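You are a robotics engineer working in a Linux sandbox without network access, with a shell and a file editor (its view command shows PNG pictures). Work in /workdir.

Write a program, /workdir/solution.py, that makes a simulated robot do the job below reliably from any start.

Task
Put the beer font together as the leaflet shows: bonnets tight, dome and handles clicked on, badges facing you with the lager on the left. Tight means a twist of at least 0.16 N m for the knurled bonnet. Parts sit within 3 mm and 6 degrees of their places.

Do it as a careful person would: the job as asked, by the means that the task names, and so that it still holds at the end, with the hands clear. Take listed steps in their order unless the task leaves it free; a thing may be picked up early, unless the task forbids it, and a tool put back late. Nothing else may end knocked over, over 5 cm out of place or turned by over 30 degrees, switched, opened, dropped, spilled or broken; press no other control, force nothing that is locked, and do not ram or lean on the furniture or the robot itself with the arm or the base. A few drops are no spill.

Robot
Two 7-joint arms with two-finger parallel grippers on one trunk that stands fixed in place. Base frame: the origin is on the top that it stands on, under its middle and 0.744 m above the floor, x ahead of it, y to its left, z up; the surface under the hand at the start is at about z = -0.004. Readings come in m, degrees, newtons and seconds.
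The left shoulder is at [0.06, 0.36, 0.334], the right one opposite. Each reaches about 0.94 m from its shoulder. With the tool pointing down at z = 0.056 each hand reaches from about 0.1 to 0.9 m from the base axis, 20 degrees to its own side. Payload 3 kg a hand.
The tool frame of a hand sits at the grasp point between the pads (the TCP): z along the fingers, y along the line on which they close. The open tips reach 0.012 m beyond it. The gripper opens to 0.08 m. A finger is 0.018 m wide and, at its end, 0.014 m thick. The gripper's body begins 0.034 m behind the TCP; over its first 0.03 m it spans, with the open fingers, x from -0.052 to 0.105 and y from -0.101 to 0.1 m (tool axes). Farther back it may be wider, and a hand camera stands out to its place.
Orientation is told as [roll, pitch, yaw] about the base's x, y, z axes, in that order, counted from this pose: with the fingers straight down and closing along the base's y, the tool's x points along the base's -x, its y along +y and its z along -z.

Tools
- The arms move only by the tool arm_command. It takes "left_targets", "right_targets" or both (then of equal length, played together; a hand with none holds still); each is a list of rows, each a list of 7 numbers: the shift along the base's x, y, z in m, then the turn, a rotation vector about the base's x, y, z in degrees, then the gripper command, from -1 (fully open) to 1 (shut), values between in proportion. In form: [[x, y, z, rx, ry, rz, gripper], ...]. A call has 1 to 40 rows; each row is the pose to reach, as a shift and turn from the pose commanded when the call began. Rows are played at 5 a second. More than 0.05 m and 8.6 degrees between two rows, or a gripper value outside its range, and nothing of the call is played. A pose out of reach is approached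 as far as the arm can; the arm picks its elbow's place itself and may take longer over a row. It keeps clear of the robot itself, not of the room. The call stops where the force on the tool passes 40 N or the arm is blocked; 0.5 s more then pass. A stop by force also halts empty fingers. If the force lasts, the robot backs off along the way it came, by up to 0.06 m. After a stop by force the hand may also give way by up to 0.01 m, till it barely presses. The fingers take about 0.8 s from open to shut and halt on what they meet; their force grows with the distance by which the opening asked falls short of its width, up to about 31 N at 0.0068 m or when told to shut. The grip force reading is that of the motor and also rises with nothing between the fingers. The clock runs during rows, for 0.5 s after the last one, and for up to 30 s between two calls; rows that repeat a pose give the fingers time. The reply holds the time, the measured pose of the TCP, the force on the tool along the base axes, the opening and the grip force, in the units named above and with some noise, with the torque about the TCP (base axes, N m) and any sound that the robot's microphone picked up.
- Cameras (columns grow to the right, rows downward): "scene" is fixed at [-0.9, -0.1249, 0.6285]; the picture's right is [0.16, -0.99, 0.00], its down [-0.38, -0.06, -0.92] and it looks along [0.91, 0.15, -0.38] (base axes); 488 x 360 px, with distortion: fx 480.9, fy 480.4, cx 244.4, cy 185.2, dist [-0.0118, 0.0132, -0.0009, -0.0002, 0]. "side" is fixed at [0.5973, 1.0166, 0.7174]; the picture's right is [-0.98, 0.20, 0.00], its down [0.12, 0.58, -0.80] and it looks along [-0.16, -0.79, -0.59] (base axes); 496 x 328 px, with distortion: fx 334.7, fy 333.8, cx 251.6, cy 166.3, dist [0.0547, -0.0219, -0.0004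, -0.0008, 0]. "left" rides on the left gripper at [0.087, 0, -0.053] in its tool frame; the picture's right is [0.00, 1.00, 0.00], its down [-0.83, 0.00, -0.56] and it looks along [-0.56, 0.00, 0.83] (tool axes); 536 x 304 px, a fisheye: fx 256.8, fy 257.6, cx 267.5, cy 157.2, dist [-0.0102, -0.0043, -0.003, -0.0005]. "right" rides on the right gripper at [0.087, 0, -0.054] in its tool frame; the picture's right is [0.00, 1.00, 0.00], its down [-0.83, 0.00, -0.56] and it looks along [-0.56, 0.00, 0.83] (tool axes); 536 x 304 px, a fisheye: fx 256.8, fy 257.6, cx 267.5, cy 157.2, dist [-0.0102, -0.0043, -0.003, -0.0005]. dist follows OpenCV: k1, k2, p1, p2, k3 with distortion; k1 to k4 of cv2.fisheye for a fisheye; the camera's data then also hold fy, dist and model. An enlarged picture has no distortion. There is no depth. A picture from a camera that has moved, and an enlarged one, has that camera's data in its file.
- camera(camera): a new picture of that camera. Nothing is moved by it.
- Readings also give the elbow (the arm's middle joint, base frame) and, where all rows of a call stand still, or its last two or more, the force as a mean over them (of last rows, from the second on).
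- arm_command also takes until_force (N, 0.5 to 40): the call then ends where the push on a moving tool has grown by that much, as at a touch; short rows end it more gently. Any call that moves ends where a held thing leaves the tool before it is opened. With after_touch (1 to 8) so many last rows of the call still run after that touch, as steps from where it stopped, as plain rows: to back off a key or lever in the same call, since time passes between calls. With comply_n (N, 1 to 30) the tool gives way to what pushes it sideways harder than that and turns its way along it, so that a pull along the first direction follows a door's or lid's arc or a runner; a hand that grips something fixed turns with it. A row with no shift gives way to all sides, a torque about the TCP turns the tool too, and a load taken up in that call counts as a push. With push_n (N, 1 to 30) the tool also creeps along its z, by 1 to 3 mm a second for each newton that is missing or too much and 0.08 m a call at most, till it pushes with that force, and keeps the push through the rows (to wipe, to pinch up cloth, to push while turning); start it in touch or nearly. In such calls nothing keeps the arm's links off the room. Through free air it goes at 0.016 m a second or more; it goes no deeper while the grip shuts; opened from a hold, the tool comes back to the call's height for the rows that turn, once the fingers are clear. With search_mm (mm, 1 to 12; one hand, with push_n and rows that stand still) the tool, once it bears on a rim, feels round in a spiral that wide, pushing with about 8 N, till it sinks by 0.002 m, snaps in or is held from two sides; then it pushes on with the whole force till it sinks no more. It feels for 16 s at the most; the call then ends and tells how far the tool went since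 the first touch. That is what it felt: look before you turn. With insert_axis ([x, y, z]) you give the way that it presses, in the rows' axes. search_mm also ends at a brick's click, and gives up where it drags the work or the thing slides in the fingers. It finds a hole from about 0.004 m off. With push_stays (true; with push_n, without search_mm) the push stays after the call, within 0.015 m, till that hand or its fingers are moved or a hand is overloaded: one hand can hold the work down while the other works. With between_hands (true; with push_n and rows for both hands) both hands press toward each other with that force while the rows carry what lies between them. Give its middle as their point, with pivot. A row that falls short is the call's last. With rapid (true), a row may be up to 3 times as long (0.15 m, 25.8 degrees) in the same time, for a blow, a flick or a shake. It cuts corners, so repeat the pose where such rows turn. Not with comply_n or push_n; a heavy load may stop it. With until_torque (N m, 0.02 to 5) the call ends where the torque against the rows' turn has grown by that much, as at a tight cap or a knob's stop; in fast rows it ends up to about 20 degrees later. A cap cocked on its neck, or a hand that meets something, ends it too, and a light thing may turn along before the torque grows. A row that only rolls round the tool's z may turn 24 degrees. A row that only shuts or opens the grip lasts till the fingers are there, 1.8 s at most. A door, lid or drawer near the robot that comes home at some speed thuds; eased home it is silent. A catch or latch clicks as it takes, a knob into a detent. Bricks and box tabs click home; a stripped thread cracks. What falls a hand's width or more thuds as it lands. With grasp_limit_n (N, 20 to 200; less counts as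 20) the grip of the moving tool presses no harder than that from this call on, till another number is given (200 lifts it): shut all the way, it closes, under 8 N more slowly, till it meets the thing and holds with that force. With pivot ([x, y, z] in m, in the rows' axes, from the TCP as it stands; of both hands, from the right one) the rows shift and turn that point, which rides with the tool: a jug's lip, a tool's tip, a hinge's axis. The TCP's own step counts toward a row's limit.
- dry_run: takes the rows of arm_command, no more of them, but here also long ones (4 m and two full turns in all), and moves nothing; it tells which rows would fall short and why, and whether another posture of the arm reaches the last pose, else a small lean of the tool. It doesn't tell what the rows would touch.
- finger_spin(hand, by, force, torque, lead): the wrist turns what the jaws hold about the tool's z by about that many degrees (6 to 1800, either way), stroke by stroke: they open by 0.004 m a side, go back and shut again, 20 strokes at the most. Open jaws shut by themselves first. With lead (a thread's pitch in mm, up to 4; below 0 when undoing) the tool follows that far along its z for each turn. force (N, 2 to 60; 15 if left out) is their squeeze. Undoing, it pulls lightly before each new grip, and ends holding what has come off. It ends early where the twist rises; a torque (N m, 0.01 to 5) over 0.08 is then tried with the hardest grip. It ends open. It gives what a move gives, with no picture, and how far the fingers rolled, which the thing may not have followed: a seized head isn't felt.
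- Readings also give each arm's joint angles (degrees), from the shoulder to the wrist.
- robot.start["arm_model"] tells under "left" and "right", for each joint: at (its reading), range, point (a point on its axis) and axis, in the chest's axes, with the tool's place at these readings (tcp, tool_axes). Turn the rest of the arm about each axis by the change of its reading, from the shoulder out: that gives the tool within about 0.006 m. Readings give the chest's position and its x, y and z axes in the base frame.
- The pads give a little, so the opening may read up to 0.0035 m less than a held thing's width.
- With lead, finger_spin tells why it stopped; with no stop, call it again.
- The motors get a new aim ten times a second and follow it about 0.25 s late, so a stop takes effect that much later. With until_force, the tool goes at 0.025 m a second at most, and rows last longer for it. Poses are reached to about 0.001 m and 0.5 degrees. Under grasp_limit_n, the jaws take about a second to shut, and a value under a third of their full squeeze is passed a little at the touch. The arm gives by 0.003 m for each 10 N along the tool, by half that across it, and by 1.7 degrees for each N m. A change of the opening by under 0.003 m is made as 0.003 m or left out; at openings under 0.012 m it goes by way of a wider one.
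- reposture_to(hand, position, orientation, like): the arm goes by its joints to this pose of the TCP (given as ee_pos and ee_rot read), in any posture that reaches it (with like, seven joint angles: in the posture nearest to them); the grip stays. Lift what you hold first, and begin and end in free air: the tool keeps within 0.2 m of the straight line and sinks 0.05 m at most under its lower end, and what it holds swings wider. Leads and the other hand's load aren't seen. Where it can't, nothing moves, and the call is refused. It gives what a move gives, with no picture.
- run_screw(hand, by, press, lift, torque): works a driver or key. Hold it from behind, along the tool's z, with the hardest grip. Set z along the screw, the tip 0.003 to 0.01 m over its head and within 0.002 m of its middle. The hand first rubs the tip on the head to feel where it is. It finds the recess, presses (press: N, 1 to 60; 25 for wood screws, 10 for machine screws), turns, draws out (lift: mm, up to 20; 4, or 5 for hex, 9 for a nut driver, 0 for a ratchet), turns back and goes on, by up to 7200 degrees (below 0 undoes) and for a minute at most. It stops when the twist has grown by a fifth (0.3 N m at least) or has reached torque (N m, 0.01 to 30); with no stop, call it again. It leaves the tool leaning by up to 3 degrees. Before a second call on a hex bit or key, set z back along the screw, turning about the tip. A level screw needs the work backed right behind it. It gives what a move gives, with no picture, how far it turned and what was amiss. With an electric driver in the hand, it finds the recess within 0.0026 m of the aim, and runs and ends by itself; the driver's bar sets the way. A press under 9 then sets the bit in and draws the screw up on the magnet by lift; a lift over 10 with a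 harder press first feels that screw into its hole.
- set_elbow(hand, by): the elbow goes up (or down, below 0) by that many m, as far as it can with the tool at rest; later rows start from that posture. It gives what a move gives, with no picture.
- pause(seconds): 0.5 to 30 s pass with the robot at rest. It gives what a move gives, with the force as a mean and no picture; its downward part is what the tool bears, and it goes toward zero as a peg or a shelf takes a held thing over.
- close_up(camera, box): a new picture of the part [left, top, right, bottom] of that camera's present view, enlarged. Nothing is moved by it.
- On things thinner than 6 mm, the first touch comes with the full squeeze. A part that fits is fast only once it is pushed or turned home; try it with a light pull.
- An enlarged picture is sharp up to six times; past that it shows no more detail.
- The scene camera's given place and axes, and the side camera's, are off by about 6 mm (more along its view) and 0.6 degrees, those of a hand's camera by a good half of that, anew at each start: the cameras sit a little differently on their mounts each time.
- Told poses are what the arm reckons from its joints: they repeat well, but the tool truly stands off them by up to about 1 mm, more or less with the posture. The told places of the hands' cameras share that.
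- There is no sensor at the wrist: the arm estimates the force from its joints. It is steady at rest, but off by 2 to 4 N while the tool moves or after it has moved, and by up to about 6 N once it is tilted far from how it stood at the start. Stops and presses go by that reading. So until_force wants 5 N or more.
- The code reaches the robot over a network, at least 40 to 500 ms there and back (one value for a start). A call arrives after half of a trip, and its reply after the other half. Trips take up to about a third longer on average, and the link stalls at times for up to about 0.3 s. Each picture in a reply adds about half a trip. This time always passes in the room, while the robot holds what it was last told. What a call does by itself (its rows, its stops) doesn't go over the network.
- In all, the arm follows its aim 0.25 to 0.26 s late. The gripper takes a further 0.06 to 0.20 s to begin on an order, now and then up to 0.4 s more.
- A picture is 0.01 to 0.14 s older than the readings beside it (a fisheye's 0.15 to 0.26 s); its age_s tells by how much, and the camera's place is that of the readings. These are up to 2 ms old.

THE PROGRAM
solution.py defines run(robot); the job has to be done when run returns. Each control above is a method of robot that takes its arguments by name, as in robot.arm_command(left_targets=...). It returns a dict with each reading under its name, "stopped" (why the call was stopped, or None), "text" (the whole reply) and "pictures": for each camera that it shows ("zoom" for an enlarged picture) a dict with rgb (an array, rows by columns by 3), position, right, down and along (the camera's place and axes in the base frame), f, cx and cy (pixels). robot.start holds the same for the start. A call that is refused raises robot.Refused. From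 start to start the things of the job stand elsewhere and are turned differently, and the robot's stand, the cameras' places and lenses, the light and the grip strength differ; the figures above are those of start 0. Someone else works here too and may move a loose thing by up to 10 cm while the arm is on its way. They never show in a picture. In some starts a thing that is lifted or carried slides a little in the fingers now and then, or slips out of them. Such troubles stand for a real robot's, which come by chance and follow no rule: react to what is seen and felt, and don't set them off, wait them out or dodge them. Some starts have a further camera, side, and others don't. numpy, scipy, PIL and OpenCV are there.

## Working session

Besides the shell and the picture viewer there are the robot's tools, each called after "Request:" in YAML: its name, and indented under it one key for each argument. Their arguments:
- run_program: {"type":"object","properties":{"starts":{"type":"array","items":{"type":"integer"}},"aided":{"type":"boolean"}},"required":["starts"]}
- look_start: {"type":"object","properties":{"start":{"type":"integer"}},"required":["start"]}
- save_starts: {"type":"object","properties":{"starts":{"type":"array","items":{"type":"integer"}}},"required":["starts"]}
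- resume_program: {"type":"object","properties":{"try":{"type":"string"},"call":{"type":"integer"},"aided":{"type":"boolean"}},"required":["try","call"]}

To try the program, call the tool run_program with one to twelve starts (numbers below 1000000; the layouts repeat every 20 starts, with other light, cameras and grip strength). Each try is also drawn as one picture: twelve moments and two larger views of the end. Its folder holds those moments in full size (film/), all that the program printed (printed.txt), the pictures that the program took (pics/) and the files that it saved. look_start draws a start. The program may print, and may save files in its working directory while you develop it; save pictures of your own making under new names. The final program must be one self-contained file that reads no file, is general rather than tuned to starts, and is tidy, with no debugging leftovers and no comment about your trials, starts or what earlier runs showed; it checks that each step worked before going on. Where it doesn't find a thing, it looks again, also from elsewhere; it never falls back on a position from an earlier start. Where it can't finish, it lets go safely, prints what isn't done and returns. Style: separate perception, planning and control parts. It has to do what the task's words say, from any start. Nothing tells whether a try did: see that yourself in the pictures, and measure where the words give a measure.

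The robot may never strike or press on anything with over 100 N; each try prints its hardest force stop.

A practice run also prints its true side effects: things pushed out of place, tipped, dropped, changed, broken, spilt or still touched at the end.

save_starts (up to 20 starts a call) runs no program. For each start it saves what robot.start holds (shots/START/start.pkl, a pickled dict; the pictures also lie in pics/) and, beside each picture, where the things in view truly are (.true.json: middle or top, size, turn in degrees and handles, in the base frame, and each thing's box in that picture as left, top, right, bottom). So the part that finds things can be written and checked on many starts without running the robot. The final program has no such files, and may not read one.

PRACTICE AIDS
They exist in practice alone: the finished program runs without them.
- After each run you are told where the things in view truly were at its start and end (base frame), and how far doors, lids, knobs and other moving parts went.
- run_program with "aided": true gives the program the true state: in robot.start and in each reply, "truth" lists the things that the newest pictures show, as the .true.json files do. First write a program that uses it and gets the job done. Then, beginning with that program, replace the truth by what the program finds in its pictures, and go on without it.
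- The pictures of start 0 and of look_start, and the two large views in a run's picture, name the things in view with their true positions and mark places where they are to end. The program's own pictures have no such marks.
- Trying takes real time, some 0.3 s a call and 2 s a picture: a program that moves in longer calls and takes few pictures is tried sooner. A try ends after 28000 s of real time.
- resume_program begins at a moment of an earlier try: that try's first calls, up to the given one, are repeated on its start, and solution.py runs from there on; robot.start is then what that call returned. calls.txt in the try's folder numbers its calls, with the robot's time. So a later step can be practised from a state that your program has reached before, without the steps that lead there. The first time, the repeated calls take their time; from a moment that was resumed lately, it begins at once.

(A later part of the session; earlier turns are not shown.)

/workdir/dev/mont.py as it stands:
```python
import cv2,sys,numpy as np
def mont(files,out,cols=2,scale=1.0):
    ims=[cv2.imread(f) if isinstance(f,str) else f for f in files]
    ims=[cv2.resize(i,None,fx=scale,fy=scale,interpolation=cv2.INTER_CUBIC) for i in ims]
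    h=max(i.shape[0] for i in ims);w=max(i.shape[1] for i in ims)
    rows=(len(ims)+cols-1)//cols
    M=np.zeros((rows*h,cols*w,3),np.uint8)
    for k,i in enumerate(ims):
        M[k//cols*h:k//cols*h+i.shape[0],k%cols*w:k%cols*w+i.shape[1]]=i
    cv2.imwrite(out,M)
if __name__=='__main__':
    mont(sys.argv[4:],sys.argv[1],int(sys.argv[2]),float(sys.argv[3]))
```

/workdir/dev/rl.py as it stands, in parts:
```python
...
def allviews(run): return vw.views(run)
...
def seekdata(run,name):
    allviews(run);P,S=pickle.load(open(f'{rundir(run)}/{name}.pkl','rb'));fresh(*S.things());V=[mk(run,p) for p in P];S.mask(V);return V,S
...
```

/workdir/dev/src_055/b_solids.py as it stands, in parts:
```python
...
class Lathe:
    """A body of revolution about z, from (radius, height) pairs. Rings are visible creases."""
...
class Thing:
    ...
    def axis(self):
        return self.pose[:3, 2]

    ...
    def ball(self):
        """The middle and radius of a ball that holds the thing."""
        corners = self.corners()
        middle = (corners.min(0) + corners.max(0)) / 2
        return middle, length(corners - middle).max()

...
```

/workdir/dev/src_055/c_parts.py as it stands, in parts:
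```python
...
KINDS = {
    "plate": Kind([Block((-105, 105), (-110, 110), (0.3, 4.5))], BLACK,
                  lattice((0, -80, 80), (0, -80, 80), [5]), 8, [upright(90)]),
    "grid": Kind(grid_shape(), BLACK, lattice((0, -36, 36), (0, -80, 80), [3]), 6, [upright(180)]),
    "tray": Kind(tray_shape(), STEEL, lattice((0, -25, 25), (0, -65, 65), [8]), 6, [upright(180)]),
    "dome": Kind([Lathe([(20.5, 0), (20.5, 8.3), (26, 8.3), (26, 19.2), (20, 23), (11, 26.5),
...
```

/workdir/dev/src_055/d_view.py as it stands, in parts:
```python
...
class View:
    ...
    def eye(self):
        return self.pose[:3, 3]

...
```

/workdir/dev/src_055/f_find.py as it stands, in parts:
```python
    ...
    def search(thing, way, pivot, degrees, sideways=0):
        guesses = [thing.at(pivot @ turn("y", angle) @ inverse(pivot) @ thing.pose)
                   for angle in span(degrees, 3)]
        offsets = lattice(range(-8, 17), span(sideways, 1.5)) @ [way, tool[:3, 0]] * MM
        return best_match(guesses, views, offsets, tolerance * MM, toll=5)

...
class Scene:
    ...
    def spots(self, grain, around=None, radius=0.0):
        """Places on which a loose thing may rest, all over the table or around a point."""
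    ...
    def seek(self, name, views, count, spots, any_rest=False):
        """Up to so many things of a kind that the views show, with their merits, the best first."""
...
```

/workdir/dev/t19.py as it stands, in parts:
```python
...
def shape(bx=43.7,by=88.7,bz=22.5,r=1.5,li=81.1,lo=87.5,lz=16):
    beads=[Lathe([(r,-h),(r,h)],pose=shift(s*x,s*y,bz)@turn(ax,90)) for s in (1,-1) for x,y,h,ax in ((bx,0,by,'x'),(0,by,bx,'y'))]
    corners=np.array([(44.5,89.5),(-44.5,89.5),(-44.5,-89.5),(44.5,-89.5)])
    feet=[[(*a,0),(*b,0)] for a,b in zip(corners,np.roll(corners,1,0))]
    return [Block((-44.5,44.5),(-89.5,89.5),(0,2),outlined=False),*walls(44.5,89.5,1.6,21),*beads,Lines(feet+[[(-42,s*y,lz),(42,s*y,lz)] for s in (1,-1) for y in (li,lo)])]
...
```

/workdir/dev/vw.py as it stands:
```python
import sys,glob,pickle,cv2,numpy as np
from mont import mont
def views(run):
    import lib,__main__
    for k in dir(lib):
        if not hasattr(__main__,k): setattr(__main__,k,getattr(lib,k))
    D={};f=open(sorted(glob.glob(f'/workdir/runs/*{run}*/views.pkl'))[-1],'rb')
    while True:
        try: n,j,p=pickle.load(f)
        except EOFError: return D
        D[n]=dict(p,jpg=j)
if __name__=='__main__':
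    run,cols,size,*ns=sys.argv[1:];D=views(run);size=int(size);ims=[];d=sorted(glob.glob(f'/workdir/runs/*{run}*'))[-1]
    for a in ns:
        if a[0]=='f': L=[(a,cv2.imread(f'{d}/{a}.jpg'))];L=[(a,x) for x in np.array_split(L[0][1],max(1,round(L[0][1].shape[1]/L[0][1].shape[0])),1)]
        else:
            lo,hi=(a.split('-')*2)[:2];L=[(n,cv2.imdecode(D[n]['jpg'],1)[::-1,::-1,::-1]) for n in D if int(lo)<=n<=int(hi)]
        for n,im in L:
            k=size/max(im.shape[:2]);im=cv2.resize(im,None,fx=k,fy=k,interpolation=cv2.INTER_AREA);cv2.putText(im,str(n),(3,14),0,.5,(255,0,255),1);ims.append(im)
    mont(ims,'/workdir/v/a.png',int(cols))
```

```bash
cd /workdir; python3 -c "
import cv2,numpy as np
ims=[cv2.imread(f'runs/061_start156/f{k}.jpg') for k in (28,31)]
h=min(i.shape[0] for i in ims)
cv2.imwrite('v/a.png',np.hstack([i[:h] for i in ims]))"; cat src/f_find.py
```

```text
def tint_share(views, points, colour):
    """For each point, the share of the views in which it has the colour."""
    if not len(points):
        return np.zeros(0)
    middle = points.mean(0)
    radius = length(points - middle).max() + 0.01
    hits, seen = sum((view.tinted(points, colour) for view in views if view.shows(middle, radius)),
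                     np.zeros((2, len(points))))
    return hits / (seen + np.clip(0.02 * len(views), 0.02, 0.4))


def merit(thing, views, tolerance, others):
    """From 0 to 1, how well edges and colour together bear a thing out."""
    kind = KINDS[thing.kind]
    tint = tint_share(views, thing.point(kind.probes), kind.colour).mean()
    return grade(thing, views, tolerance, others) * min(1, 0.3 + tint)


def resting(name, rest, scale):
    """A thing in one of its rests over the origin, in all the turns worth telling apart."""
    kind, (pose, period) = KINDS[name], rest
    pose = pose.copy()
    pose[:3, 3] *= scale * MM
    thing = Thing(name, kind.solids, pose, scale)
    count = math.ceil(math.radians(period) * thing.ball()[1] / (2.4 * kind.grain))
    return [thing.at(turn("z", yaw) @ pose) for yaw in np.linspace(0, period, count or 1, False)]


def sweep(name, rests, scale, views, spots, count):
    """The likeliest guesses for a thing that rests on one of the spots, so many for each region."""
    kind, scores, guesses = KINDS[name], [], []
    for rest in rests:
        turns = resting(name, rest, scale)
        probes = np.array([guess.point(kind.probes) for guess in turns])
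        height = probes[:, 0].mean(0)
        likely = spots[tint_share(views, spots + height, kind.colour) > 0.34]
        if kind.hollow and rest is kind.rests[0]:
            likely = likely[tint_share(views, likely + height * UP, DARK) > 0.34]
        cells = np.floor(likely[:, :2] / (0.12 if height[2] > 0.018 else 0.4)) @ [1, 100]
        for cell in np.unique(cells):
            here = likely[cells == cell]
            middle = here.mean(0)
            table = np.array([match(guess.at(shift(middle) @ guess.pose), views, here - middle,
                                    kind.grain, samples=32) for guess in turns])
            top = np.argsort(-table.max(0))[:1500]
            here, best, best_turn = here[top], table.max(0)[top], table.argmax(0)[top]
            points = here[:, None] + probes[best_turn]
            tint = tint_share(views, points.reshape(-1, 3), kind.colour).reshape(len(top), -1)
            best *= 0.2 + tint.mean(1)
            for _ in range(count):
                index = best.argmax()
                guess = turns[best_turn[index]]
                scores.append(best[index])
                guesses.append(guess.at(shift(here[index]) @ guess.pose))
                best[length(here - here[index]) < 5 * kind.grain] = -1
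    return [guesses[index] for index in np.argsort(scores)[::-1] if scores[index] > 0]


def is_round(thing):
    return isinstance(thing.solids[0], Lathe)


def is_badge(thing):
    return thing.kind.endswith("badge")


def is_large(thing):
    return thing.kind in ("tray", "grid")


def is_lying(thing):
    return abs(thing.axis[2]) < 0.6


def spun(thing, axis, degrees):
    """The thing turned about an axis through its middle."""
    middle = thing.ball()[0]
    return thing.at(shift(middle) @ turn(axis, degrees) @ shift(-middle) @ thing.pose)


def levelled(thing):
    """The thing set truly upright, or a badge truly flat, if it is nearly so."""
    flat = is_badge(thing) and is_lying(thing)
    axis = thing.pose[:3, 0] * thing.pose[2, 0] if flat else thing.axis
    lean = angle_between(axis, UP)
    return spun(thing, np.cross(axis, UP), lean * (lean < 8))


def print_contrast(badge, views):
    """How clearly the views show the disc that is printed near the top of a badge's face."""
    points = badge.point(lattice([-4], (0, -17, 17), (39, 41))).reshape(3, 2, 3)
    facing = [view for view in views if unit(badge.origin - view.eye) @ badge.pose[:3, 0] > 0.3]
    total, seen = sum((view.shade(points).sum(2) for view in facing), np.zeros((2, 3)))
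    shades = total / (seen + 0.1) * (1 if badge.kind == "cider badge" else -1)
    return shades[0] - shades[1:].max()


def as_printed(badge, views):
    """A badge turned so that its print is where the views show it, or else away from them."""
    ways = [badge, *(spun(badge, axis, 180) for axis in badge.pose[:3, 2::-1].T)]
    contrasts = [print_contrast(way, views) for way in ways]
    if max(contrasts) > 0.2:
        return ways[np.argmax(contrasts)]
    return max(ways[:2], key=lambda way: (views[-1].eye - way.origin) @ way.pose[:3, 0])


def as_bored(bonnet, views):
    """A bonnet turned so that the hole in its top and the bore below are as the views show them."""
    doubt = 0.0
    for view in views:
        from_above = (view.eye - bonnet.ball()[0]) @ bonnet.axis > 0
        face = bonnet.solids[0].profile[int(from_above), 1]
        rings = [Lathe([(radius, face)], [(radius, face)], outlined=False)
                 for radius in (HOLE, BORE)]
        hole, bore = (match(Thing("ring", [ring], bonnet.pose, bonnet.scale), [view],
                            np.zeros((1, 3)), 0.0006)[0] for ring in rings)
        doubt += bore - hole if from_above else hole - bore
    return spun(bonnet, bonnet.pose[:3, 0], 180 * (doubt > 0.25))


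def as_shown(part, views):
    """A part whose outline is the same either way round, turned as the views show it to be."""
    if is_badge(part) and is_lying(part):
        return as_printed(part, views)
    return as_bored(part, views) if part.kind == "bonnet" else part


def framing(thing, margin):
    """Balls that between them hold a thing and a margin, each small enough for one picture."""
    middle, radius = thing.ball()
    if not is_large(thing):
        return [(middle, radius + margin)]
    return [(middle + along * radius * thing.pose[:3, 1], 0.55 * radius + margin)
            for along in (-0.55, 0.55)]


def home_in(thing, views, reach, finest, others, height=0.0):
    """Searches about a resting thing's place, from coarse to fine, then fits it to the views."""
    axes = [UP, thing.pose[:3, 1]] if is_lying(thing) else [UP] * (not is_round(thing))
    tolerance = reach / 6
    offsets = lattice(span(reach, tolerance), span(reach, tolerance), span(height, 0.003))
    while True:
        angle = math.degrees(2 * tolerance / thing.ball()[1])
        guesses = [thing] + [spun(thing, axis, sign * angle) for axis in axes for sign in (1, -1)]
        thing = best_match(guesses, views, offsets, tolerance, others)
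        if tolerance < finest * MM:
            break
        tolerance *= 0.6
        near = span(4 * tolerance, 0.8 * tolerance)
        offsets = lattice(near, near, span(min(height, tolerance), tolerance))
    tilt = 10 if is_lying(thing) else 1
    return fit(thing, views, freedom((5, 5, 2), (tilt, tilt, 10)),
               np.array([2.2, 1.6, 1, 1]) * finest, others)


def settle(guess, views, reach, finest, others, height=0.0):
    """Homes in on a guess, a lying one both ways round. Returns its merit and the fit."""
    fits = [home_in(spun(guess, UP, way), views, reach, finest, others, height)
            for way in ((0, 180) if is_lying(guess) and is_round(guess) else (0,))]
    return max(((merit(thing, views, 0.7 * finest * MM, others), thing) for thing in fits),
               key=lambda pair: pair[0])


def propped(part, views, others):
    """The best fit for a flat part that may rest on something at one side."""
    guesses = []
    for roll, pitch in lattice(span(8, 2), span(15, 3)):
        guess = spun(spun(part, part.pose[:3, 0], roll), part.pose[:3, 1], pitch)
        rise = part.corners()[:, 2].min() - guess.corners()[:, 2].min()
        guesses.append(guess.at(shift(rise * UP) @ guess.pose))
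    near = span(0.008, 0.002)
    guess = best_match(guesses, views, lattice(near, near, span(0.006, 0.002)), 0.002, others)
    return fit(guess, views, freedom(3, 3), (2.5, 1.5, 1, 0.6, 0.4), others)


def find_from_near(part, views, others):
    """A resting part as close views show it, with its grade. The later views must agree alone.

    Of fits that are about as good, it takes the one that has the part nearest to where it was.
    """
    level = levelled(part)
    fits = [home_in(part, views, 0.003, 0.4, others),
            fit(level, views, freedom((5, 5, 2), (1, 1, 10)), (5, 3, 2, 1.2, 0.7, 0.4), others)]
    fits += [settle(level.at(shift(rise * UP) @ level.pose), views, 4 * KINDS[part.kind].grain, 0.4,
                    others)[1] for rise in span(0.005, 0.0025)]
    fits += [propped(level, views, others)] if is_large(part) else []
    scores = np.array([[grades(seen, some, others) for some in (views, views[len(views) // 2:])]
                       for seen in fits]).min(1).mean(1)
    moved = length(np.array([seen.ball()[0] for seen in fits]) - part.ball()[0])
    best = (scores - 10 * np.minimum(moved, 0.005 if is_large(part) else 0.008)).argmax()
    seen = fits[best]
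    if part.kind in ("seal", "bonnet"):
        seen = spun(seen, UP, 180 * (seen.axis @ part.axis < 0))
    return scores[best], as_shown(seen, views)


def find_in_hand(held, views):
    """A held part as the hand's own camera shows it, with its grade.

    It may have slid or swung between the pads, and the grid may have turned about its knob.
    The farther a fit has it from where it was, the better that fit has to be.
    """
    tool, play = views[0].tool, 20 * held.ball()[1]
    tolerance, down = max(0.7, play), unit(tool[:3, :3] @ (tool[2, :3] * [-1, 0, -1]))
    if held.kind == "seal":
        held = Thing("seal", seal_shape((views[0].opening / MM + 0.3) / held.scale),
                     held.pose, held.scale)

    def search(thing, way, pivot, degrees, sideways=0):
        guesses = [thing.at(pivot @ turn("y", angle) @ inverse(pivot) @ thing.pose)
                   for angle in span(degrees, 3)]
        offsets = lattice(range(-8, 17), span(sideways, 1.5)) @ [way, tool[:3, 0]] * MM
        return best_match(guesses, views, offsets, tolerance * MM, toll=5)

    slid = [search(held, way, held.pose @ turn("x", 90), 24 * (held.kind == "grid"))
            for way in (down, tool[:3, 2])]
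    swung = [search(slid[0], down, tool, degrees) for degrees in (3, 48)]
    sidled = search(held, tool[:3, 2], tool, 9, 12)
    spread = freedom((0.6, 1, 1), (play, min(2 * play, 1.5), play), 1.5, tool)
    fits = [fit(guess, views, spread, (2 * tolerance, 1.2 * tolerance, 0.7, 0.4))
            for guess in (held, *slid, *swung, sidled)]
    moves = np.array([difference(held.pose, seen.pose) for seen in fits])
    doubts = 1 + 25 * length(moves[:, :3]) + 2.5 * np.abs(moves[:, 3:] @ tool[:3, 1])
    scores = np.array([grades(seen, views).mean() for seen in fits])
    best = (scores / doubts)[:-1].argmax()
    if scores[-1] > 1.35 * scores[best] + 0.01 and held.kind != "seal":
        best = -1
    return scores[best], fits[best]


def find_seated(part, views, others):
    """A part as it sits at or over its seat, with its grade. A piston that is stuck may lean."""
    lean, margin = (10, 0.035) if part.kind == "piston" else (0, 0.08)
    guesses = [part.at(part.pose @ turn("x", roll) @ turn("y", pitch))
               for roll, pitch in lattice(span(lean, 5), span(lean, 5))]
    offsets = lattice(span(0.004, 0.001), span(0.004, 0.001), np.arange(-2, 26) * MM)
    fits = [fit(guess, views, freedom(2, 4), (2, 1.2, 0.7, 0.4), others)
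            for guess in (part, best_match(guesses, views, offsets, 0.0008, others))]
    scores = [grade(thing, views, 0.0004, others) for thing in fits]
    best = int(scores[1] > scores[0] + margin)
    return scores[best], fits[best]


def shows_seal(views, font, seat):
    """Whether the red of a seal shows in the mouth of a tap."""
    mouth = font.point(lattice(seat[0] + span(6, 1.5), seat[1] + span(6, 1.5), [TAP_TOP]))
    return tint_share(views, mouth, RED).mean() > 0.08


def find_font(views):
    """A first guess at the font, from its dark plate and then from its whole outline."""
    spots = lattice(np.arange(0, 0.75, 0.008), span(0.5, 0.008), [-0.005])
    guesses = [Thing("font", font_shape(), plate.pose @ turn("z", yaw + more)
                     @ shift(0.06 * scale, 0, 0), scale)
               for plate in sweep("plate", KINDS["plate"].rests, 1.0, views, spots, 2)[:2]
               for yaw, more, scale in lattice(range(0, 360, 90), (-2, 2), (0.96, 1.04))]
    near = span(0.016, 0.004)
    return best_match(guesses, views, lattice(near, near, span(0.008, 0.008)), 0.005)


def find_rack(font, views):
    guess = Thing("rack", rack_shape(), font.pose, font.scale)
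    offsets = lattice(span(0.1, 0.004), span(0.1, 0.004) - 0.27, [0]) @ font.pose[:3, :3].T
    return fit(best_match([guess], views, offsets, 0.003), views, freedom((5, 5, 0), (0, 0, 5)),
               (4, 3, 1.5))


def find_leaflet(font, views):
    """The leaflet, which faces much as the font does, by the dark plan on it and by its outline."""
    guess = Thing("leaflet", leaflet_shape(), font.pose)
    offsets = lattice(span(0.5, 0.007), span(0.7, 0.007), [0])

    def shade(ys):
        points = guess.point(on_leaflet(ys, (-24, -10, 5))) + offsets[:, None]
        total, seen = sum(view.shade(points) for view in views).sum(2)
        return total / (seen + 2)

    paper = np.min([shade([y]) for y in (-46, 46, 70, 160)], 0)
    contrast = np.minimum(paper - np.max([shade([y]) for y in span(28, 28)], 0), 0.6)
    likely = np.argsort(-contrast)[:400]
    plan, fits = guess.point(on_leaflet([0], [0]))[0], []
    for scale in 1.02 + span(0.09, 0.03):
        guesses = []
        for yaw in span(12, 2):
            tried = guess.at(font.pose @ turn("z", yaw), scale)
            moves = offsets[likely] + (plan - tried.point(on_leaflet([0], [0]))) * [1, 1, 0]
            scores = match(tried, views, moves, 0.006) + 0.6 * contrast[likely]
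            guesses.append((scores.max(), tried.at(shift(moves[scores.argmax()]) @ tried.pose)))
        fits.append(fit(max(guesses, key=lambda pair: pair[0])[1], views,
                        freedom((10, 10, 0), (0, 0, 3), 3), (8, 6, 4, 3)))
    return best_match(fits, views, np.zeros((1, 3)), 0.003)


class Scene:
    """Where everything is believed to be."""

    def __init__(self, font, views):
        self.font = font
        self.stand = Thing("stand", stand_shape(), np.eye(4))
        self.beyond = Thing("beyond", beyond_shape(), font.pose)
        self.loose, self.fitted, self.leaflets = [], {}, []
        self.mislaid, self.disproved = [], []
        self.mask(views)
        self.rack = find_rack(font, views)
        self.leaflets.append(find_leaflet(font, views))
        self.ground = [corner for thing in (font, self.rack, *self.leaflets)
                       for corner in thing.corners()] + [(0.1, 0.4, 0), (0.1, -0.4, 0)]

    @property
    def table(self):
        return self.font.origin[2]

    def things(self, without=None):
        everything = [self.font, self.rack, self.stand, self.beyond, *self.leaflets,
                      *self.fitted.values(), *self.loose]
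        return [thing for thing in everything if thing is not without]

    def greys(self):
        """Points without colour, on the font's plate and on the leaflet's paper."""
        return np.vstack([self.font.point(lattice(span(30, 10), (-80, -60, 60, 80), [PLATE_TOP])),
                          self.leaflets[0].point(on_leaflet((-46, 46, 70, 160), span(30, 6)))])

    def disprove(self, part):
        """Notes that a part is to be sought anew, and that its place has misled once."""
        self.disproved.append(part)
        self.mislaid.append(part)

    def font_near(self, seat, views):
        """The font, placed by what close views show of it and its fittings around a seat."""
        fittings = [placed(solid, shift(step.seat)) for step, part in self.fitted.items()
                    if step.kind in ("piston", "bonnet") and step.seat != seat
                    for solid in part.solids]
        solids = [solid for solid in self.font.solids + fittings
                  if solid.distance(apply(solid.into, [seat]))[0] < 120]
        others = [part for step, part in self.fitted.items()
                  if step.kind not in ("seal", "piston", "bonnet") or step.seat == seat]
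        seen = fit(Thing("font", solids, self.font.pose, self.font.scale), views,
                   freedom(1.5, 0.05), (2.5, 1.5, 0.8, 0.5), others)
        return self.font.at(seen.pose)

    def near(self, thing, views):
        """The things that may hide some of this one in the views."""
        middle, radius = thing.ball()
        eyes = np.unique([view.eye.round(2) for view in views], axis=0)
        sight = np.linspace(middle, eyes, 30).reshape(-1, 3)
        return [other for other in self.things(thing)
                if other.distance(sight).min() < radius]

    def mask(self, views):
        """Leaves tall fixed things, and the edges of flat ones, out of views of the table."""
        tall = [Thing(thing.kind, [solid for solid in thing.solids
                                   if apply(solid.pose, solid.corners())[:, 2].max() > 20],
                      thing.pose, thing.scale) for thing in (self.font, self.stand)]
        plate = Thing("plate", self.font.solids[:1] + frame_shape(True), self.font.pose,
                      self.font.scale)
        aloft = [part for part in self.fitted.values() if part.origin[2] > self.table + 0.1]
        for view in views:
            view.clear[:] = 1
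            view.cover([*tall, *aloft, *self.leaflets, *view.hand])
            view.cover_edges([plate, self.stand])

    def within(self, spots):
        """Those spots that lie amid things seen to stand on the table, and so on the table."""
        hull = cv2.convexHull(np.array(self.ground)[:, :2].astype(np.float32))
        return spots[[cv2.pointPolygonTest(hull, tuple(spot[:2]), True) > 0.02 for spot in spots]]

    def beside(self, part, distance):
        """The loose parts of other kinds that come so near to this one, the nearest first."""
        gaps = {other: part.distance(other.surface(0.005)).min() for other in self.loose
                if other.kind != part.kind}
        return sorted((other for other in gaps if gaps[other] < distance), key=gaps.get)

    def spots(self, grain, around=None, radius=0.0):
        """Places on which a loose thing may rest, all over the table or around a point."""
        step = 1.25 * grain
        if around is None:
            spots = lattice(np.arange(-0.28, 0.8, step), span(0.7, step), [self.table])
        else:
            spots = lattice(around[0] + span(radius, step), around[1] + span(radius, step),
                            [self.table])
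        spots = spots[self.beyond.distance(spots) > 0.018]
        tops = {"font": PLATE_TOP, "rack": RACK_TOP, "tray": 2, "grid": 3.5}
        for base in self.things():
            if base.kind in tops:
                on = base.solids[0].distance(base.drawn(spots) * [1, 1, 0]) < 1
                spots[on, 2] = base.point(0, 0, tops[base.kind])[2]
        return spots

    def facing(self, part, views):
        """A part the way round that it is seen to be. A standing badge faces as the font does."""
        if is_badge(part) and not is_lying(part):
            return spun(part, part.axis, 180 * (part.pose[:3, 0] @ self.font.pose[:3, 0] < 0))
        return as_shown(levelled(part) if is_badge(part) else part, views)

    def seek(self, name, views, count, spots, any_rest=False):
        """Up to so many things of a kind that the views show, with their merits, the best first."""
        kind, taken, found = KINDS[name], self.things(), []

        def has_room(thing):
            return all((other.distance(thing.point(kind.probes)) < 0.0005).mean() < 0.4
                       and length(other.ball()[0] - thing.ball()[0]) > 0.01 for other in taken)

        for thing in taken:
            if thing.kind in (name, "grid") and thing in self.loose:
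                spots = spots[thing.distance(spots) > 0.004]
        guesses = sweep(name, kind.rests[:None if any_rest else kind.usual], self.font.scale,
                        views, spots, 6)
        guesses = sorted(itertools.islice(filter(has_room, guesses), 30),
                         key=lambda guess: -merit(guess, views, kind.grain, ()))
        fits = [settle(guess, views, 3 * kind.grain, 1.3, self.near(guess, views), 0.003)
                for guess in guesses[:3 + 3 * count]]
        fits = [(score * 0.75 ** sum(length(ghost.ball()[0] - thing.ball()[0]) < 0.015
                                     for ghost in self.disproved), thing) for score, thing in fits]
        for score, thing in sorted(fits, key=lambda pair: -pair[0]):
            if has_room(thing):
                found.append((score, self.facing(thing, views)))
                taken.append(thing)
        return found[:count]
```

View /workdir/v/a.png

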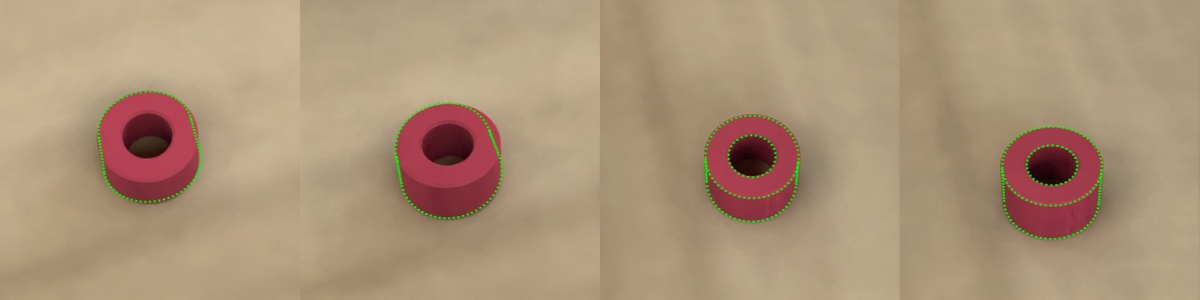

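```bash
cd /workdir; grep -n "def seal_shape" -A16 src/c_parts.py; grep -n '"seal"' -B1 -A3 src/c_parts.py; grep -n "class Lathe" -A62 src/b_solids.py; cat src/n_scout.py; cat dev/rl.py
```

```text
85:def seal_shape(width=15.4):
86-    """A seal, which fingers can squeeze to a smaller width along y."""
87-    return [Lathe([(7.7, 0), (7.7, 9)], [(7.7, 9), (3.9, 9)], np.diag([1, width / 15.4, 1, 1]))]
88-
89-
90-class Kind:
91-    """What is known of a kind of thing.
92-
93-    Its colour is a range each of redness, yellowness and brightness, and shows at the probes.
94-    It is sought in steps of grain. Each rest is a way to lie on a level top, with the turn about
95-    the vertical after which it looks the same; the usual rests come first. With hollow, the middle
96-    of its top shows dark.
97-    """
98-
99-    def __init__(self, solids, colour, probes, grain, rests, usual=1, hollow=False):
100-        self.solids, self.colour, self.probes = solids, colour, np.array(probes, float)
101-        self.grain, self.rests, self.usual, self.hollow = grain * MM, rests, usual, hollow
140-                        [upright(180), lying(4, 29)]),
141:    "seal": Kind(seal_shape(), RED, lattice((4, -4), (4, -4), [9]), 1.6,
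142-                 [upright(), lying(7.7, 4.5)]),
143-    "bonnet": Kind([Lathe([(17, 0), (17, 14.7)], [(17, 14.7), (HOLE, 14.7), (BORE, 0)])], STEEL,
144-                   lattice((-8.5, 8.5), (-8.5, 8.5), [13]), 2.2,
13:class Lathe:
14-    """A body of revolution about z, from (radius, height) pairs. Rings are visible creases."""
15-
16-    def __init__(self, profile, rings=(), pose=None, outlined=True):
17-        self.profile = np.array(profile, float)
18-        self.rings = rings
19-        self.pose = np.eye(4) if pose is None else pose
20-        self.into = np.linalg.inv(self.pose)
21-        self.outlined = outlined
22-        self.cones = [(*a, *b) for a, b in zip(self.profile, self.profile[1:]) if b[1] > a[1]]
23-
24-    @staticmethod
25-    def circle(radius, height, spacing):
26-        angles = np.linspace(0, 2 * math.pi, max(12, int(2 * math.pi * radius / spacing)), False)
27-        outward = np.stack([np.cos(angles), np.sin(angles), 0 * angles], 1)
28-        return outward * radius + height * UP, np.cross(UP, outward), outward
29-
30-    def edges(self, eye, spacing):
31-        """Yields the points and directions of the edges that may show from the eye."""
32-        for radius, height in self.rings:
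33-            yield self.circle(radius, height, spacing)[:2]
34-        if not self.outlined:
35-            return
36-        closed = np.vstack([[0, self.profile[0, 1]], self.profile, [0, self.profile[-1, 1]]])
37-        for before, corner, after in zip(closed, closed[1:], closed[2:]):
38-            if corner[0] > 0 and tuple(corner) not in self.rings:
39-                points, along, outward = self.circle(*corner, spacing)
40-                faces = [((outward * side[1] - UP * side[0]) * (eye - points)).sum(1) > 0
41-                         for side in (corner - before, after - corner)]
42-                yield points[faces[0] != faces[1]], along[faces[0] != faces[1]]
43-        for r0, z0, r1, z1 in self.cones:
44-            cosine = (r0 + (r1 - r0) * (eye[2] - z0) / (z1 - z0)) / max(length(eye[:2]), 1e-6)
45-            for sign in (-1, 1) if abs(cosine) < 1 else ():
46-                angle = math.atan2(eye[1], eye[0]) + sign * math.acos(cosine)
47-                outward = np.array([math.cos(angle), math.sin(angle), 0])
48-                yield line_points(outward * r0 + UP * z0, outward * r1 + UP * z1, spacing)
49-
50-    def hides(self, points, eye, skin):
51-        """Which points have this body, grown by skin, between them and the eye."""
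52-        hidden = np.zeros(len(points), bool)
53-        ray = eye - points
54-        rise = np.where(np.abs(ray[:, 2]) < 1e-9, 1e-9, ray[:, 2])
55-        for r0, z0, r1, z1 in self.cones:
56-            ends = (np.array([[z0 - skin], [z1 + skin]]) - points[:, 2]) / rise
57-            first, last = np.maximum(ends.min(0), 0), np.minimum(ends.max(0), 1)
58-            slope = (r1 - r0) / (z1 - z0)
59-            radius, growth = r0 + skin + slope * (points[:, 2] - z0), slope * rise
60-            a = (ray[:, :2] ** 2).sum(1) - growth ** 2
61-            b = (ray[:, :2] * points[:, :2]).sum(1) - radius * growth
62-            c = (points[:, :2] ** 2).sum(1) - radius ** 2
63-            for t in (first, last, np.clip(-b / np.maximum(a, 1e-9), first, last)):
64-                hidden |= (first < last) & (a * t * t + 2 * b * t + c < 0)
65-        return hidden
66-
67-    def distance(self, points):
68-        radius, height = length(points[:, :2]), points[:, 2]
69-        nearest = np.full(len(points), np.inf)
70-        for r0, z0, r1, z1 in self.cones:
71-            level = np.clip(height, z0, z1)
72-            aside = np.maximum(radius - r0 - (r1 - r0) * (level - z0) / (z1 - z0), 0)
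73-            nearest = np.minimum(nearest, np.hypot(aside, height - level))
74-        return nearest
75-
class Scout:
    """Takes the cameras round to find out where things are."""

    LIKELY, POSSIBLE = 0.32, 0.2

    def __init__(self, rig):
        self.rig, self.planner = rig, rig.planner

    def survey(self):
        views = []
        for arm in self.rig.nearest_first():
            for posture in self.planner.to_survey(arm):
                with contextlib.suppress(Setback):
                    self.rig.go(arm, posture)
                    views += arm.camera.overview()
        return views

    def look_at(self, arm, middles, radius, direction):
        """Views of balls in the room, from about that direction; none if the arm can't."""
        posture = self.planner.to_view(arm, np.mean(middles, 0), 0.34, direction)
        with contextlib.suppress(Setback):
            if posture is not None:
                self.rig.go(arm, posture)
                return [arm.camera.view_of(middle, radius) for middle in middles]
        return []

    def get_bearings(self):
        """Finds the font and what stands around it, and calibrates the cameras on the way."""
        rig, pad_views = self.rig, []
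        for arm in sorted(rig.arms, key=lambda arm: -arm.pose[1, 3] * SIDES[arm.side]):
            rig.park(arm)
            views = arm.camera.views_of_pads()
            centre_camera(arm.camera, views)
            pad_views += views
        views = self.survey()
        for view in views:
            view.cover(rig.scene.things())
        font = find_font(views)
        font = calibrate(font, [view for view in views if view.shows(*font.ball())], pad_views,
                         (10, 8, 6, 4, 2.5, 1.5, 1.5))
        self.planner.scene = Scene(font, views)
        for arm in rig.nearest_first():
            balance(arm.camera, views, rig.scene.greys())
            views += self.look_at(arm, font.point(lattice((-115, -5), (-55, 55), [0])), 0.085,
                                  font.pose[:3, :3] @ (-0.35, 0.6 * SIDES[arm.side], 1))
        rig.scene.mask(views)
        return views

    def take_stock(self, names):
        """Gets its bearings and finds the named parts, from afar or else from near."""
        views = self.get_bearings()
        scene = self.rig.scene
        for name in sorted(set(names), key=list(KINDS).index):
            found = scene.seek(name, views, names.count(name), scene.spots(KINDS[name].grain))
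            scene.loose += [thing for score, thing in found if score > self.POSSIBLE]
        scene.ground += [thing.origin for thing in scene.loose]
        for name in names:
            if sum(part.kind == name for part in scene.loose) < names.count(name):
                self.find(name)

    def read(self, badge):
        """A standing badge, turned as its print is seen to be from the side that it should face."""
        middle, radius = badge.ball()
        for arm in self.rig.nearest_first():
            views = self.look_at(arm, [middle], radius, UP - badge.pose[:3, 0])
            if views and unit(middle - views[0].eye) @ badge.pose[:3, 0] > 0.4:
                return as_printed(badge, views)
        return badge

    def seek_around(self, name, place, radius=0.14):
        """Looks closely at the table around a place, from two sides."""
        scene, views = self.rig.scene, []
        place = np.array([*place[:2], scene.table])
        middles = place + lattice((-0.5, 0.5), (-0.5, 0.5), [0]) * radius
        outward = unit((place - scene.font.origin) * [1, 1, 0])
        for lean in (-0.35, 0.35):
            direction = UP + 0.2 * outward + lean * np.cross(UP, outward)
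            arms = sorted(self.rig.arms,
                          key=lambda arm: 0.3 * arm.parked - place[1] * SIDES[arm.side])
            views += (self.look_at(arms[0], middles, 0.7 * radius, direction)
                      or self.look_at(arms[1], middles, 0.7 * radius, direction))
        scene.mask(views)
        return scene.seek(name, views, 1, scene.spots(KINDS[name].grain, place, radius), True)

    def seek_all_over(self, name):
        scene, views = self.rig.scene, self.survey()
        scene.mask(views)
        return scene.seek(name, views, 1, scene.spots(KINDS[name].grain), True)

    def find_below(self, part):
        """Looks for a part on the table, below where it last was. Says whether it is there."""
        found = [thing for score, thing in self.seek_around(part.kind, part.ball()[0])
                 if score > self.LIKELY]
        self.rig.scene.loose += found
        return bool(found)

    def find(self, name, last_place=None):
        """Looks for a part: where it last was, then all over from afar, then closely."""
        scene, found = self.rig.scene, []
        centre = scene.font.origin if last_place is None else last_place
        places = sorted(lattice((0.07, 0.3, 0.53), span(0.46, 0.23), [0]),
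                        key=lambda place: length(place - centre))
        searches = [functools.partial(self.seek_around, name, place) for place in [centre, *places]]
        searches.insert(1, functools.partial(self.seek_all_over, name))
        for index, search in enumerate(searches):
            found = sorted(found + search(), key=lambda pair: -pair[0])
            if found and found[0][0] > max(self.LIKELY - 0.04 * index, self.POSSIBLE):
                break
        scene.loose += [thing for score, thing in found[:1] if score > self.POSSIBLE]



"loads views and scenes saved by a run"
from lib import *
import vw,functools
@functools.lru_cache(None)
def allviews(run): return vw.views(run)
def rundir(run): return sorted(glob.glob(f'/workdir/runs/{run}*'))[-1]
def mk(run,p):
    c=Cam();c.correction=p['corr'];c.cast=p['cast'];v=unpack(dict(p,jpg=allviews(run)[p['n']]['jpg']),c);v.hand=p['more'];v.n=p['n'];return v
def fresh(*things):
    for t in things:
        if t.kind in KINDS: t.solids=KINDS[t.kind].solids
        if t.kind=='font': t.solids=font_shape()
        if t.kind=='stand': t.solids=stand_shape()
        if t.kind=='beyond': t.solids=beyond_shape()
        if t.kind=='rack': t.solids=rack_shape()
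def seekdata(run,name):
    allviews(run);P,S=pickle.load(open(f'{rundir(run)}/{name}.pkl','rb'));fresh(*S.things());V=[mk(run,p) for p in P];S.mask(V);return V,S
def fits(run):
    allviews(run);f=open(f'{rundir(run)}/fits.pkl','rb')
    while True:
        try: k,who,g,th,P,oth=pickle.load(f)
        except EOFError: return
        fresh(g,th,*oth);yield k,who,g,th,P,oth
def colours(v,pts):
    px=v.project(pts);r,g,b=((5.0+sample(v.smooth,px))/v.camera.cast).T
    return np.stack([np.log(r/g),np.log(g/b),np.maximum(r,g)/v.light],1)[v.seen(px)>.9]
class FakeRobot:
    def __init__(s,start): s.start=start
def state(run,n):
    import __main__,lib
    for k in dir(lib):
        if not hasattr(__main__,k): setattr(__main__,k,getattr(lib,k))
    scene,arms,title,start=pickle.load(open(f'{rundir(run)}/state{n}.pkl','rb'));fresh(*scene.things())
    job=Job(FakeRobot(start));job.rig.planner.scene=scene
    for a,x in zip(job.rig.arms,arms): a.camera.correction,a.camera.cast,a.parked,a.opening,a.load=x
    return job
def zoom(v,th,p,r,size=330,others=()):
    m=th.point(*p);c=v.project(m);k=size/(2*r/v.pixel_size(m));M=np.array([[k,0,size/2-k*c[0]],[0,k,size/2-k*c[1]]])
    im=cv2.warpAffine((255*(v.rgb[...,::-1]/255.)**0.8).astype(np.uint8),M,(size,size),flags=cv2.INTER_CUBIC)
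    P,_=v.outline(th,r/10,others)
    for u,w in (v.project(P)-c)*k+size/2: cv2.circle(im,(int(u*16),int(w*16)),12,(0,255,0),-1,cv2.LINE_AA,4)
    return im[::-1,::-1]
def truth(run,n=60):
    "truth at the last call up to n, merged"
    T=None
    for l in open(f'{rundir(run)}/truth.txt'):
        k,r=l.split(' ',1)
        if int(k)>n and T: break
        r=eval(r)
        if T is None or len(r)>=len(T)-3: T=r
    return T
def first_state(run): return min(int(f.split('state')[-1][:-4]) for f in glob.glob(f'{rundir(run)}/state*.pkl'))
@functools.lru_cache(None)
def truths(run):
    return [(int(l.split(' ',1)[0]),l.split(' ',1)[1]) for l in open(f'{rundir(run)}/truth.txt')]
def true_at(run,n,kind,near):
    for k,r in sorted(truths(run),key=lambda x:(abs(x[0]-n)))[:6]:
        c=[x for x in eval(r) if kind in x['name']]
        if c: return min(c,key=lambda x:length(x['centre']-near))
def centre(t): return t.point(t.drawn(t.corners()).min(0)/2+t.drawn(t.corners()).max(0)/2)
RUNS=sorted(f.split('/')[-2] for f in glob.glob('/workdir/runs/*/fits.pkl') if glob.glob(f.replace('fits.pkl','truth.txt')) and glob.glob(f.replace('fits.pkl','views.pkl')))
def cases(kind=None,who=None,runs=None):
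    for run in runs or RUNS:
        try:
            for k,w,g,th,P,oth in fits(run):
                if (kind is None or g.kind in kind) and (who is None or w in who):
                    yield run,k,w,g,th,[mk(run,p) for p in P],oth,true_at(run,P[-1]['n'],g.kind,centre(th))
        except (KeyError,AttributeError,TypeError) as e: print('skip',run,repr(e))
        allviews.cache_clear()
def at_truth(t,x):
    "upright thing moved to its true place"
    p=turn('z',x['yaw']+90*(t.kind in('tray','grid')));t=t.at(p);return t.at(shift(x['centre']-centre(t))@p)
```

```bash
cd /workdir/dev; ls ../runs/0[456]*/seek*_seal.pkl | awk -F'seek' '{n=$2+0; if(n>90) print}' | head -30; head -20 lib.py; cat > /tmp/t.py <<'E'
from rl import *
import lib,__main__
for k in dir(lib):
    if not hasattr(__main__,k): setattr(__main__,k,getattr(lib,k))
import re
old=KINDS['seal'].solids
new=[Lathe([(7.7, 0), (7.7, 9)], [(7.7, 9), (3.9, 9),(7.7,0),(3.9,0)])]
for f in sorted(glob.glob('/workdir/runs/0[56]*/seek*_seal.pkl')):
    n=int(re.search(r'seek(\d+)',f).group(1))
    if n<90: continue
    run=f.split('/')[-2]
    try: V,S=seekdata(run,f.split('/')[-1][:-4])
    except Exception as e: print(run,e);continue
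    if len(V)!=8: continue
    c=np.mean([v.eye+v.told[:3,2]*(S.table-v.eye[2])/v.told[2,2] for v in V],0)
    for nm,s in(('old',old),('new',new)):
        KINDS['seal'].solids=s
        r=S.seek('seal',V,1,S.spots(KINDS['seal'].grain,c,.16),True)
        print(run,n,nm,[(round(float(m),2),(th.ball()[0]*1e3).round().tolist(),round(float(th.axis[2]),2)) for m,th in r],round(S.table*1e3))
    allviews.cache_clear()
E
PYTHONPATH=. python3 /tmp/t.py
```

```text
../runs/040_start67/seek439_seal.pkl
../runs/040_start67/seek451_seal.pkl
../runs/040_start67/seek463_seal.pkl
../runs/040_start67/seek475_seal.pkl
../runs/043_start88/seek294_seal.pkl
../runs/046_start27/seek138_seal.pkl
../runs/046_start27/seek180_seal.pkl
../runs/046_start47/seek143_seal.pkl
../runs/046_start47/seek514_seal.pkl
../runs/047_start107/seek488_seal.pkl
../runs/050_start116/seek182_seal.pkl
../runs/052_start111/seek155_seal.pkl
../runs/052_start111/seek167_seal.pkl
../runs/054_start124/seek206_seal.pkl
../runs/054_start132/seek214_seal.pkl
../runs/055_start125/seek301_seal.pkl
../runs/055_start152/seek216_seal.pkl
../runs/059_start148/seek183_seal.pkl
../runs/061_start156/seek182_seal.pkl
../runs/061_start156/seek373_seal.pkl
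import os
os.environ["OMP_NUM_THREADS"]=os.environ["OPENBLAS_NUM_THREADS"]="1"
import glob,os
for _f in sorted(glob.glob('/workdir/src/*.py')):
    exec(compile(open(_f).read(),_f,'exec'),globals())
import pickle
from mont import mont
class Cam:
    def __init__(s): s.correction=np.eye(4);s.cast=np.array([1,.9,.8])
def draw(view,things,spacing=1.5e-3,scale=1,flip=True,color=(0,255,0)):
    im=cv2.resize(view.rgb[...,::-1],None,fx=scale,fy=scale,interpolation=cv2.INTER_CUBIC)
    for t in things:
        P,_=view.outline(t,spacing)
        for u,v in (view.project(P)+0.5)*scale-0.5:
            cv2.circle(im,(int(u*16),int(v*16)),8,color,-1,cv2.LINE_AA,4)
    return im[::-1,::-1].copy() if flip else im
def unpack(p,cam):
    rgb=cv2.imdecode(p['jpg'],1);T=p['told']
    pic=dict(rgb=rgb,f=p['f'],cx=p['cx'],cy=p['cy'],position=T[:3,3],right=T[:3,0],down=T[:3,1],along=T[:3,2])
    v=View(pic,cam,*p['hand']);v.side=p['side']Traceback (most recent call last):
  File "/tmp/t.py", line 1, in <module>
    from rl import *
  File "/workdir/dev/rl.py", line 2, in <module>
    from lib import *
  File "/workdir/dev/lib.py", line 5, in <module>
    exec(compile(open(_f).read(),_f,'exec'),globals())
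    ~~~~^^^^^^^^^^^^^^^^^^^^^^^^^^^^^^^^^^^^^^^^^^^^^^
  File "/workdir/src/a_head.py", line 13, in <module>
    import cv2
ModuleNotFoundError: No module named 'cv2'
```

```bash
cd /workdir/dev; cp /tmp/t.py t1.py; timeout 550 python3 t1.py
```

```text
050_start116 182 old [(0.75, [270.0, 361.0, 4.0], -0.28)] -3
050_start116 182 new [(0.75, [270.0, 361.0, 4.0], 1.0)] -3
052_start111 155 old [(0.79, [507.0, 60.0, 0.0], -0.37)] -7
052_start111 155 new [(0.77, [507.0, 60.0, -0.0], 1.0)] -7
052_start111 167 old [(0.6, [507.0, 60.0, 1.0], 1.0)] -7
052_start111 167 new [(0.61, [507.0, 60.0, 1.0], 1.0)] -7
054_start124 206 old [(0.79, [272.0, 282.0, -2.0], 1.0)] -11
054_start124 206 new [(0.79, [272.0, 282.0, -2.0], 1.0)] -11
054_start132 214 old [(0.8, [377.0, 150.0, -4.0], 1.0)] -8
054_start132 214 new [(0.79, [377.0, 150.0, -4.0], 1.0)] -8
055_start125 301 old [(0.79, [348.0, 48.0, -0.0], 1.0)] -7
055_start125 301 new [(0.79, [348.0, 48.0, -0.0], 1.0)] -7
055_start152 216 old [(0.8, [367.0, 148.0, -2.0], 1.0)] -8
055_start152 216 new [(0.8, [367.0, 148.0, -2.0], 1.0)] -8
059_start148 183 old [(0.85, [235.0, -35.0, 2.0], 1.0)] -3
059_start148 183 new [(0.85, [235.0, -35.0, 2.0], 1.0)] -3
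061_start156 182 old [(0.78, [293.0, 292.0, 4.0], -0.39)] -2
061_start156 182 new [(0.77, [293.0, 292.0, 4.0], 1.0)] -2
061_start156 373 old [(0.68, [293.0, 292.0, 9.0], 1.0)] -2
061_start156 373 new [(0.68, [293.0, 292.0, 9.0], 1.0)] -2
```

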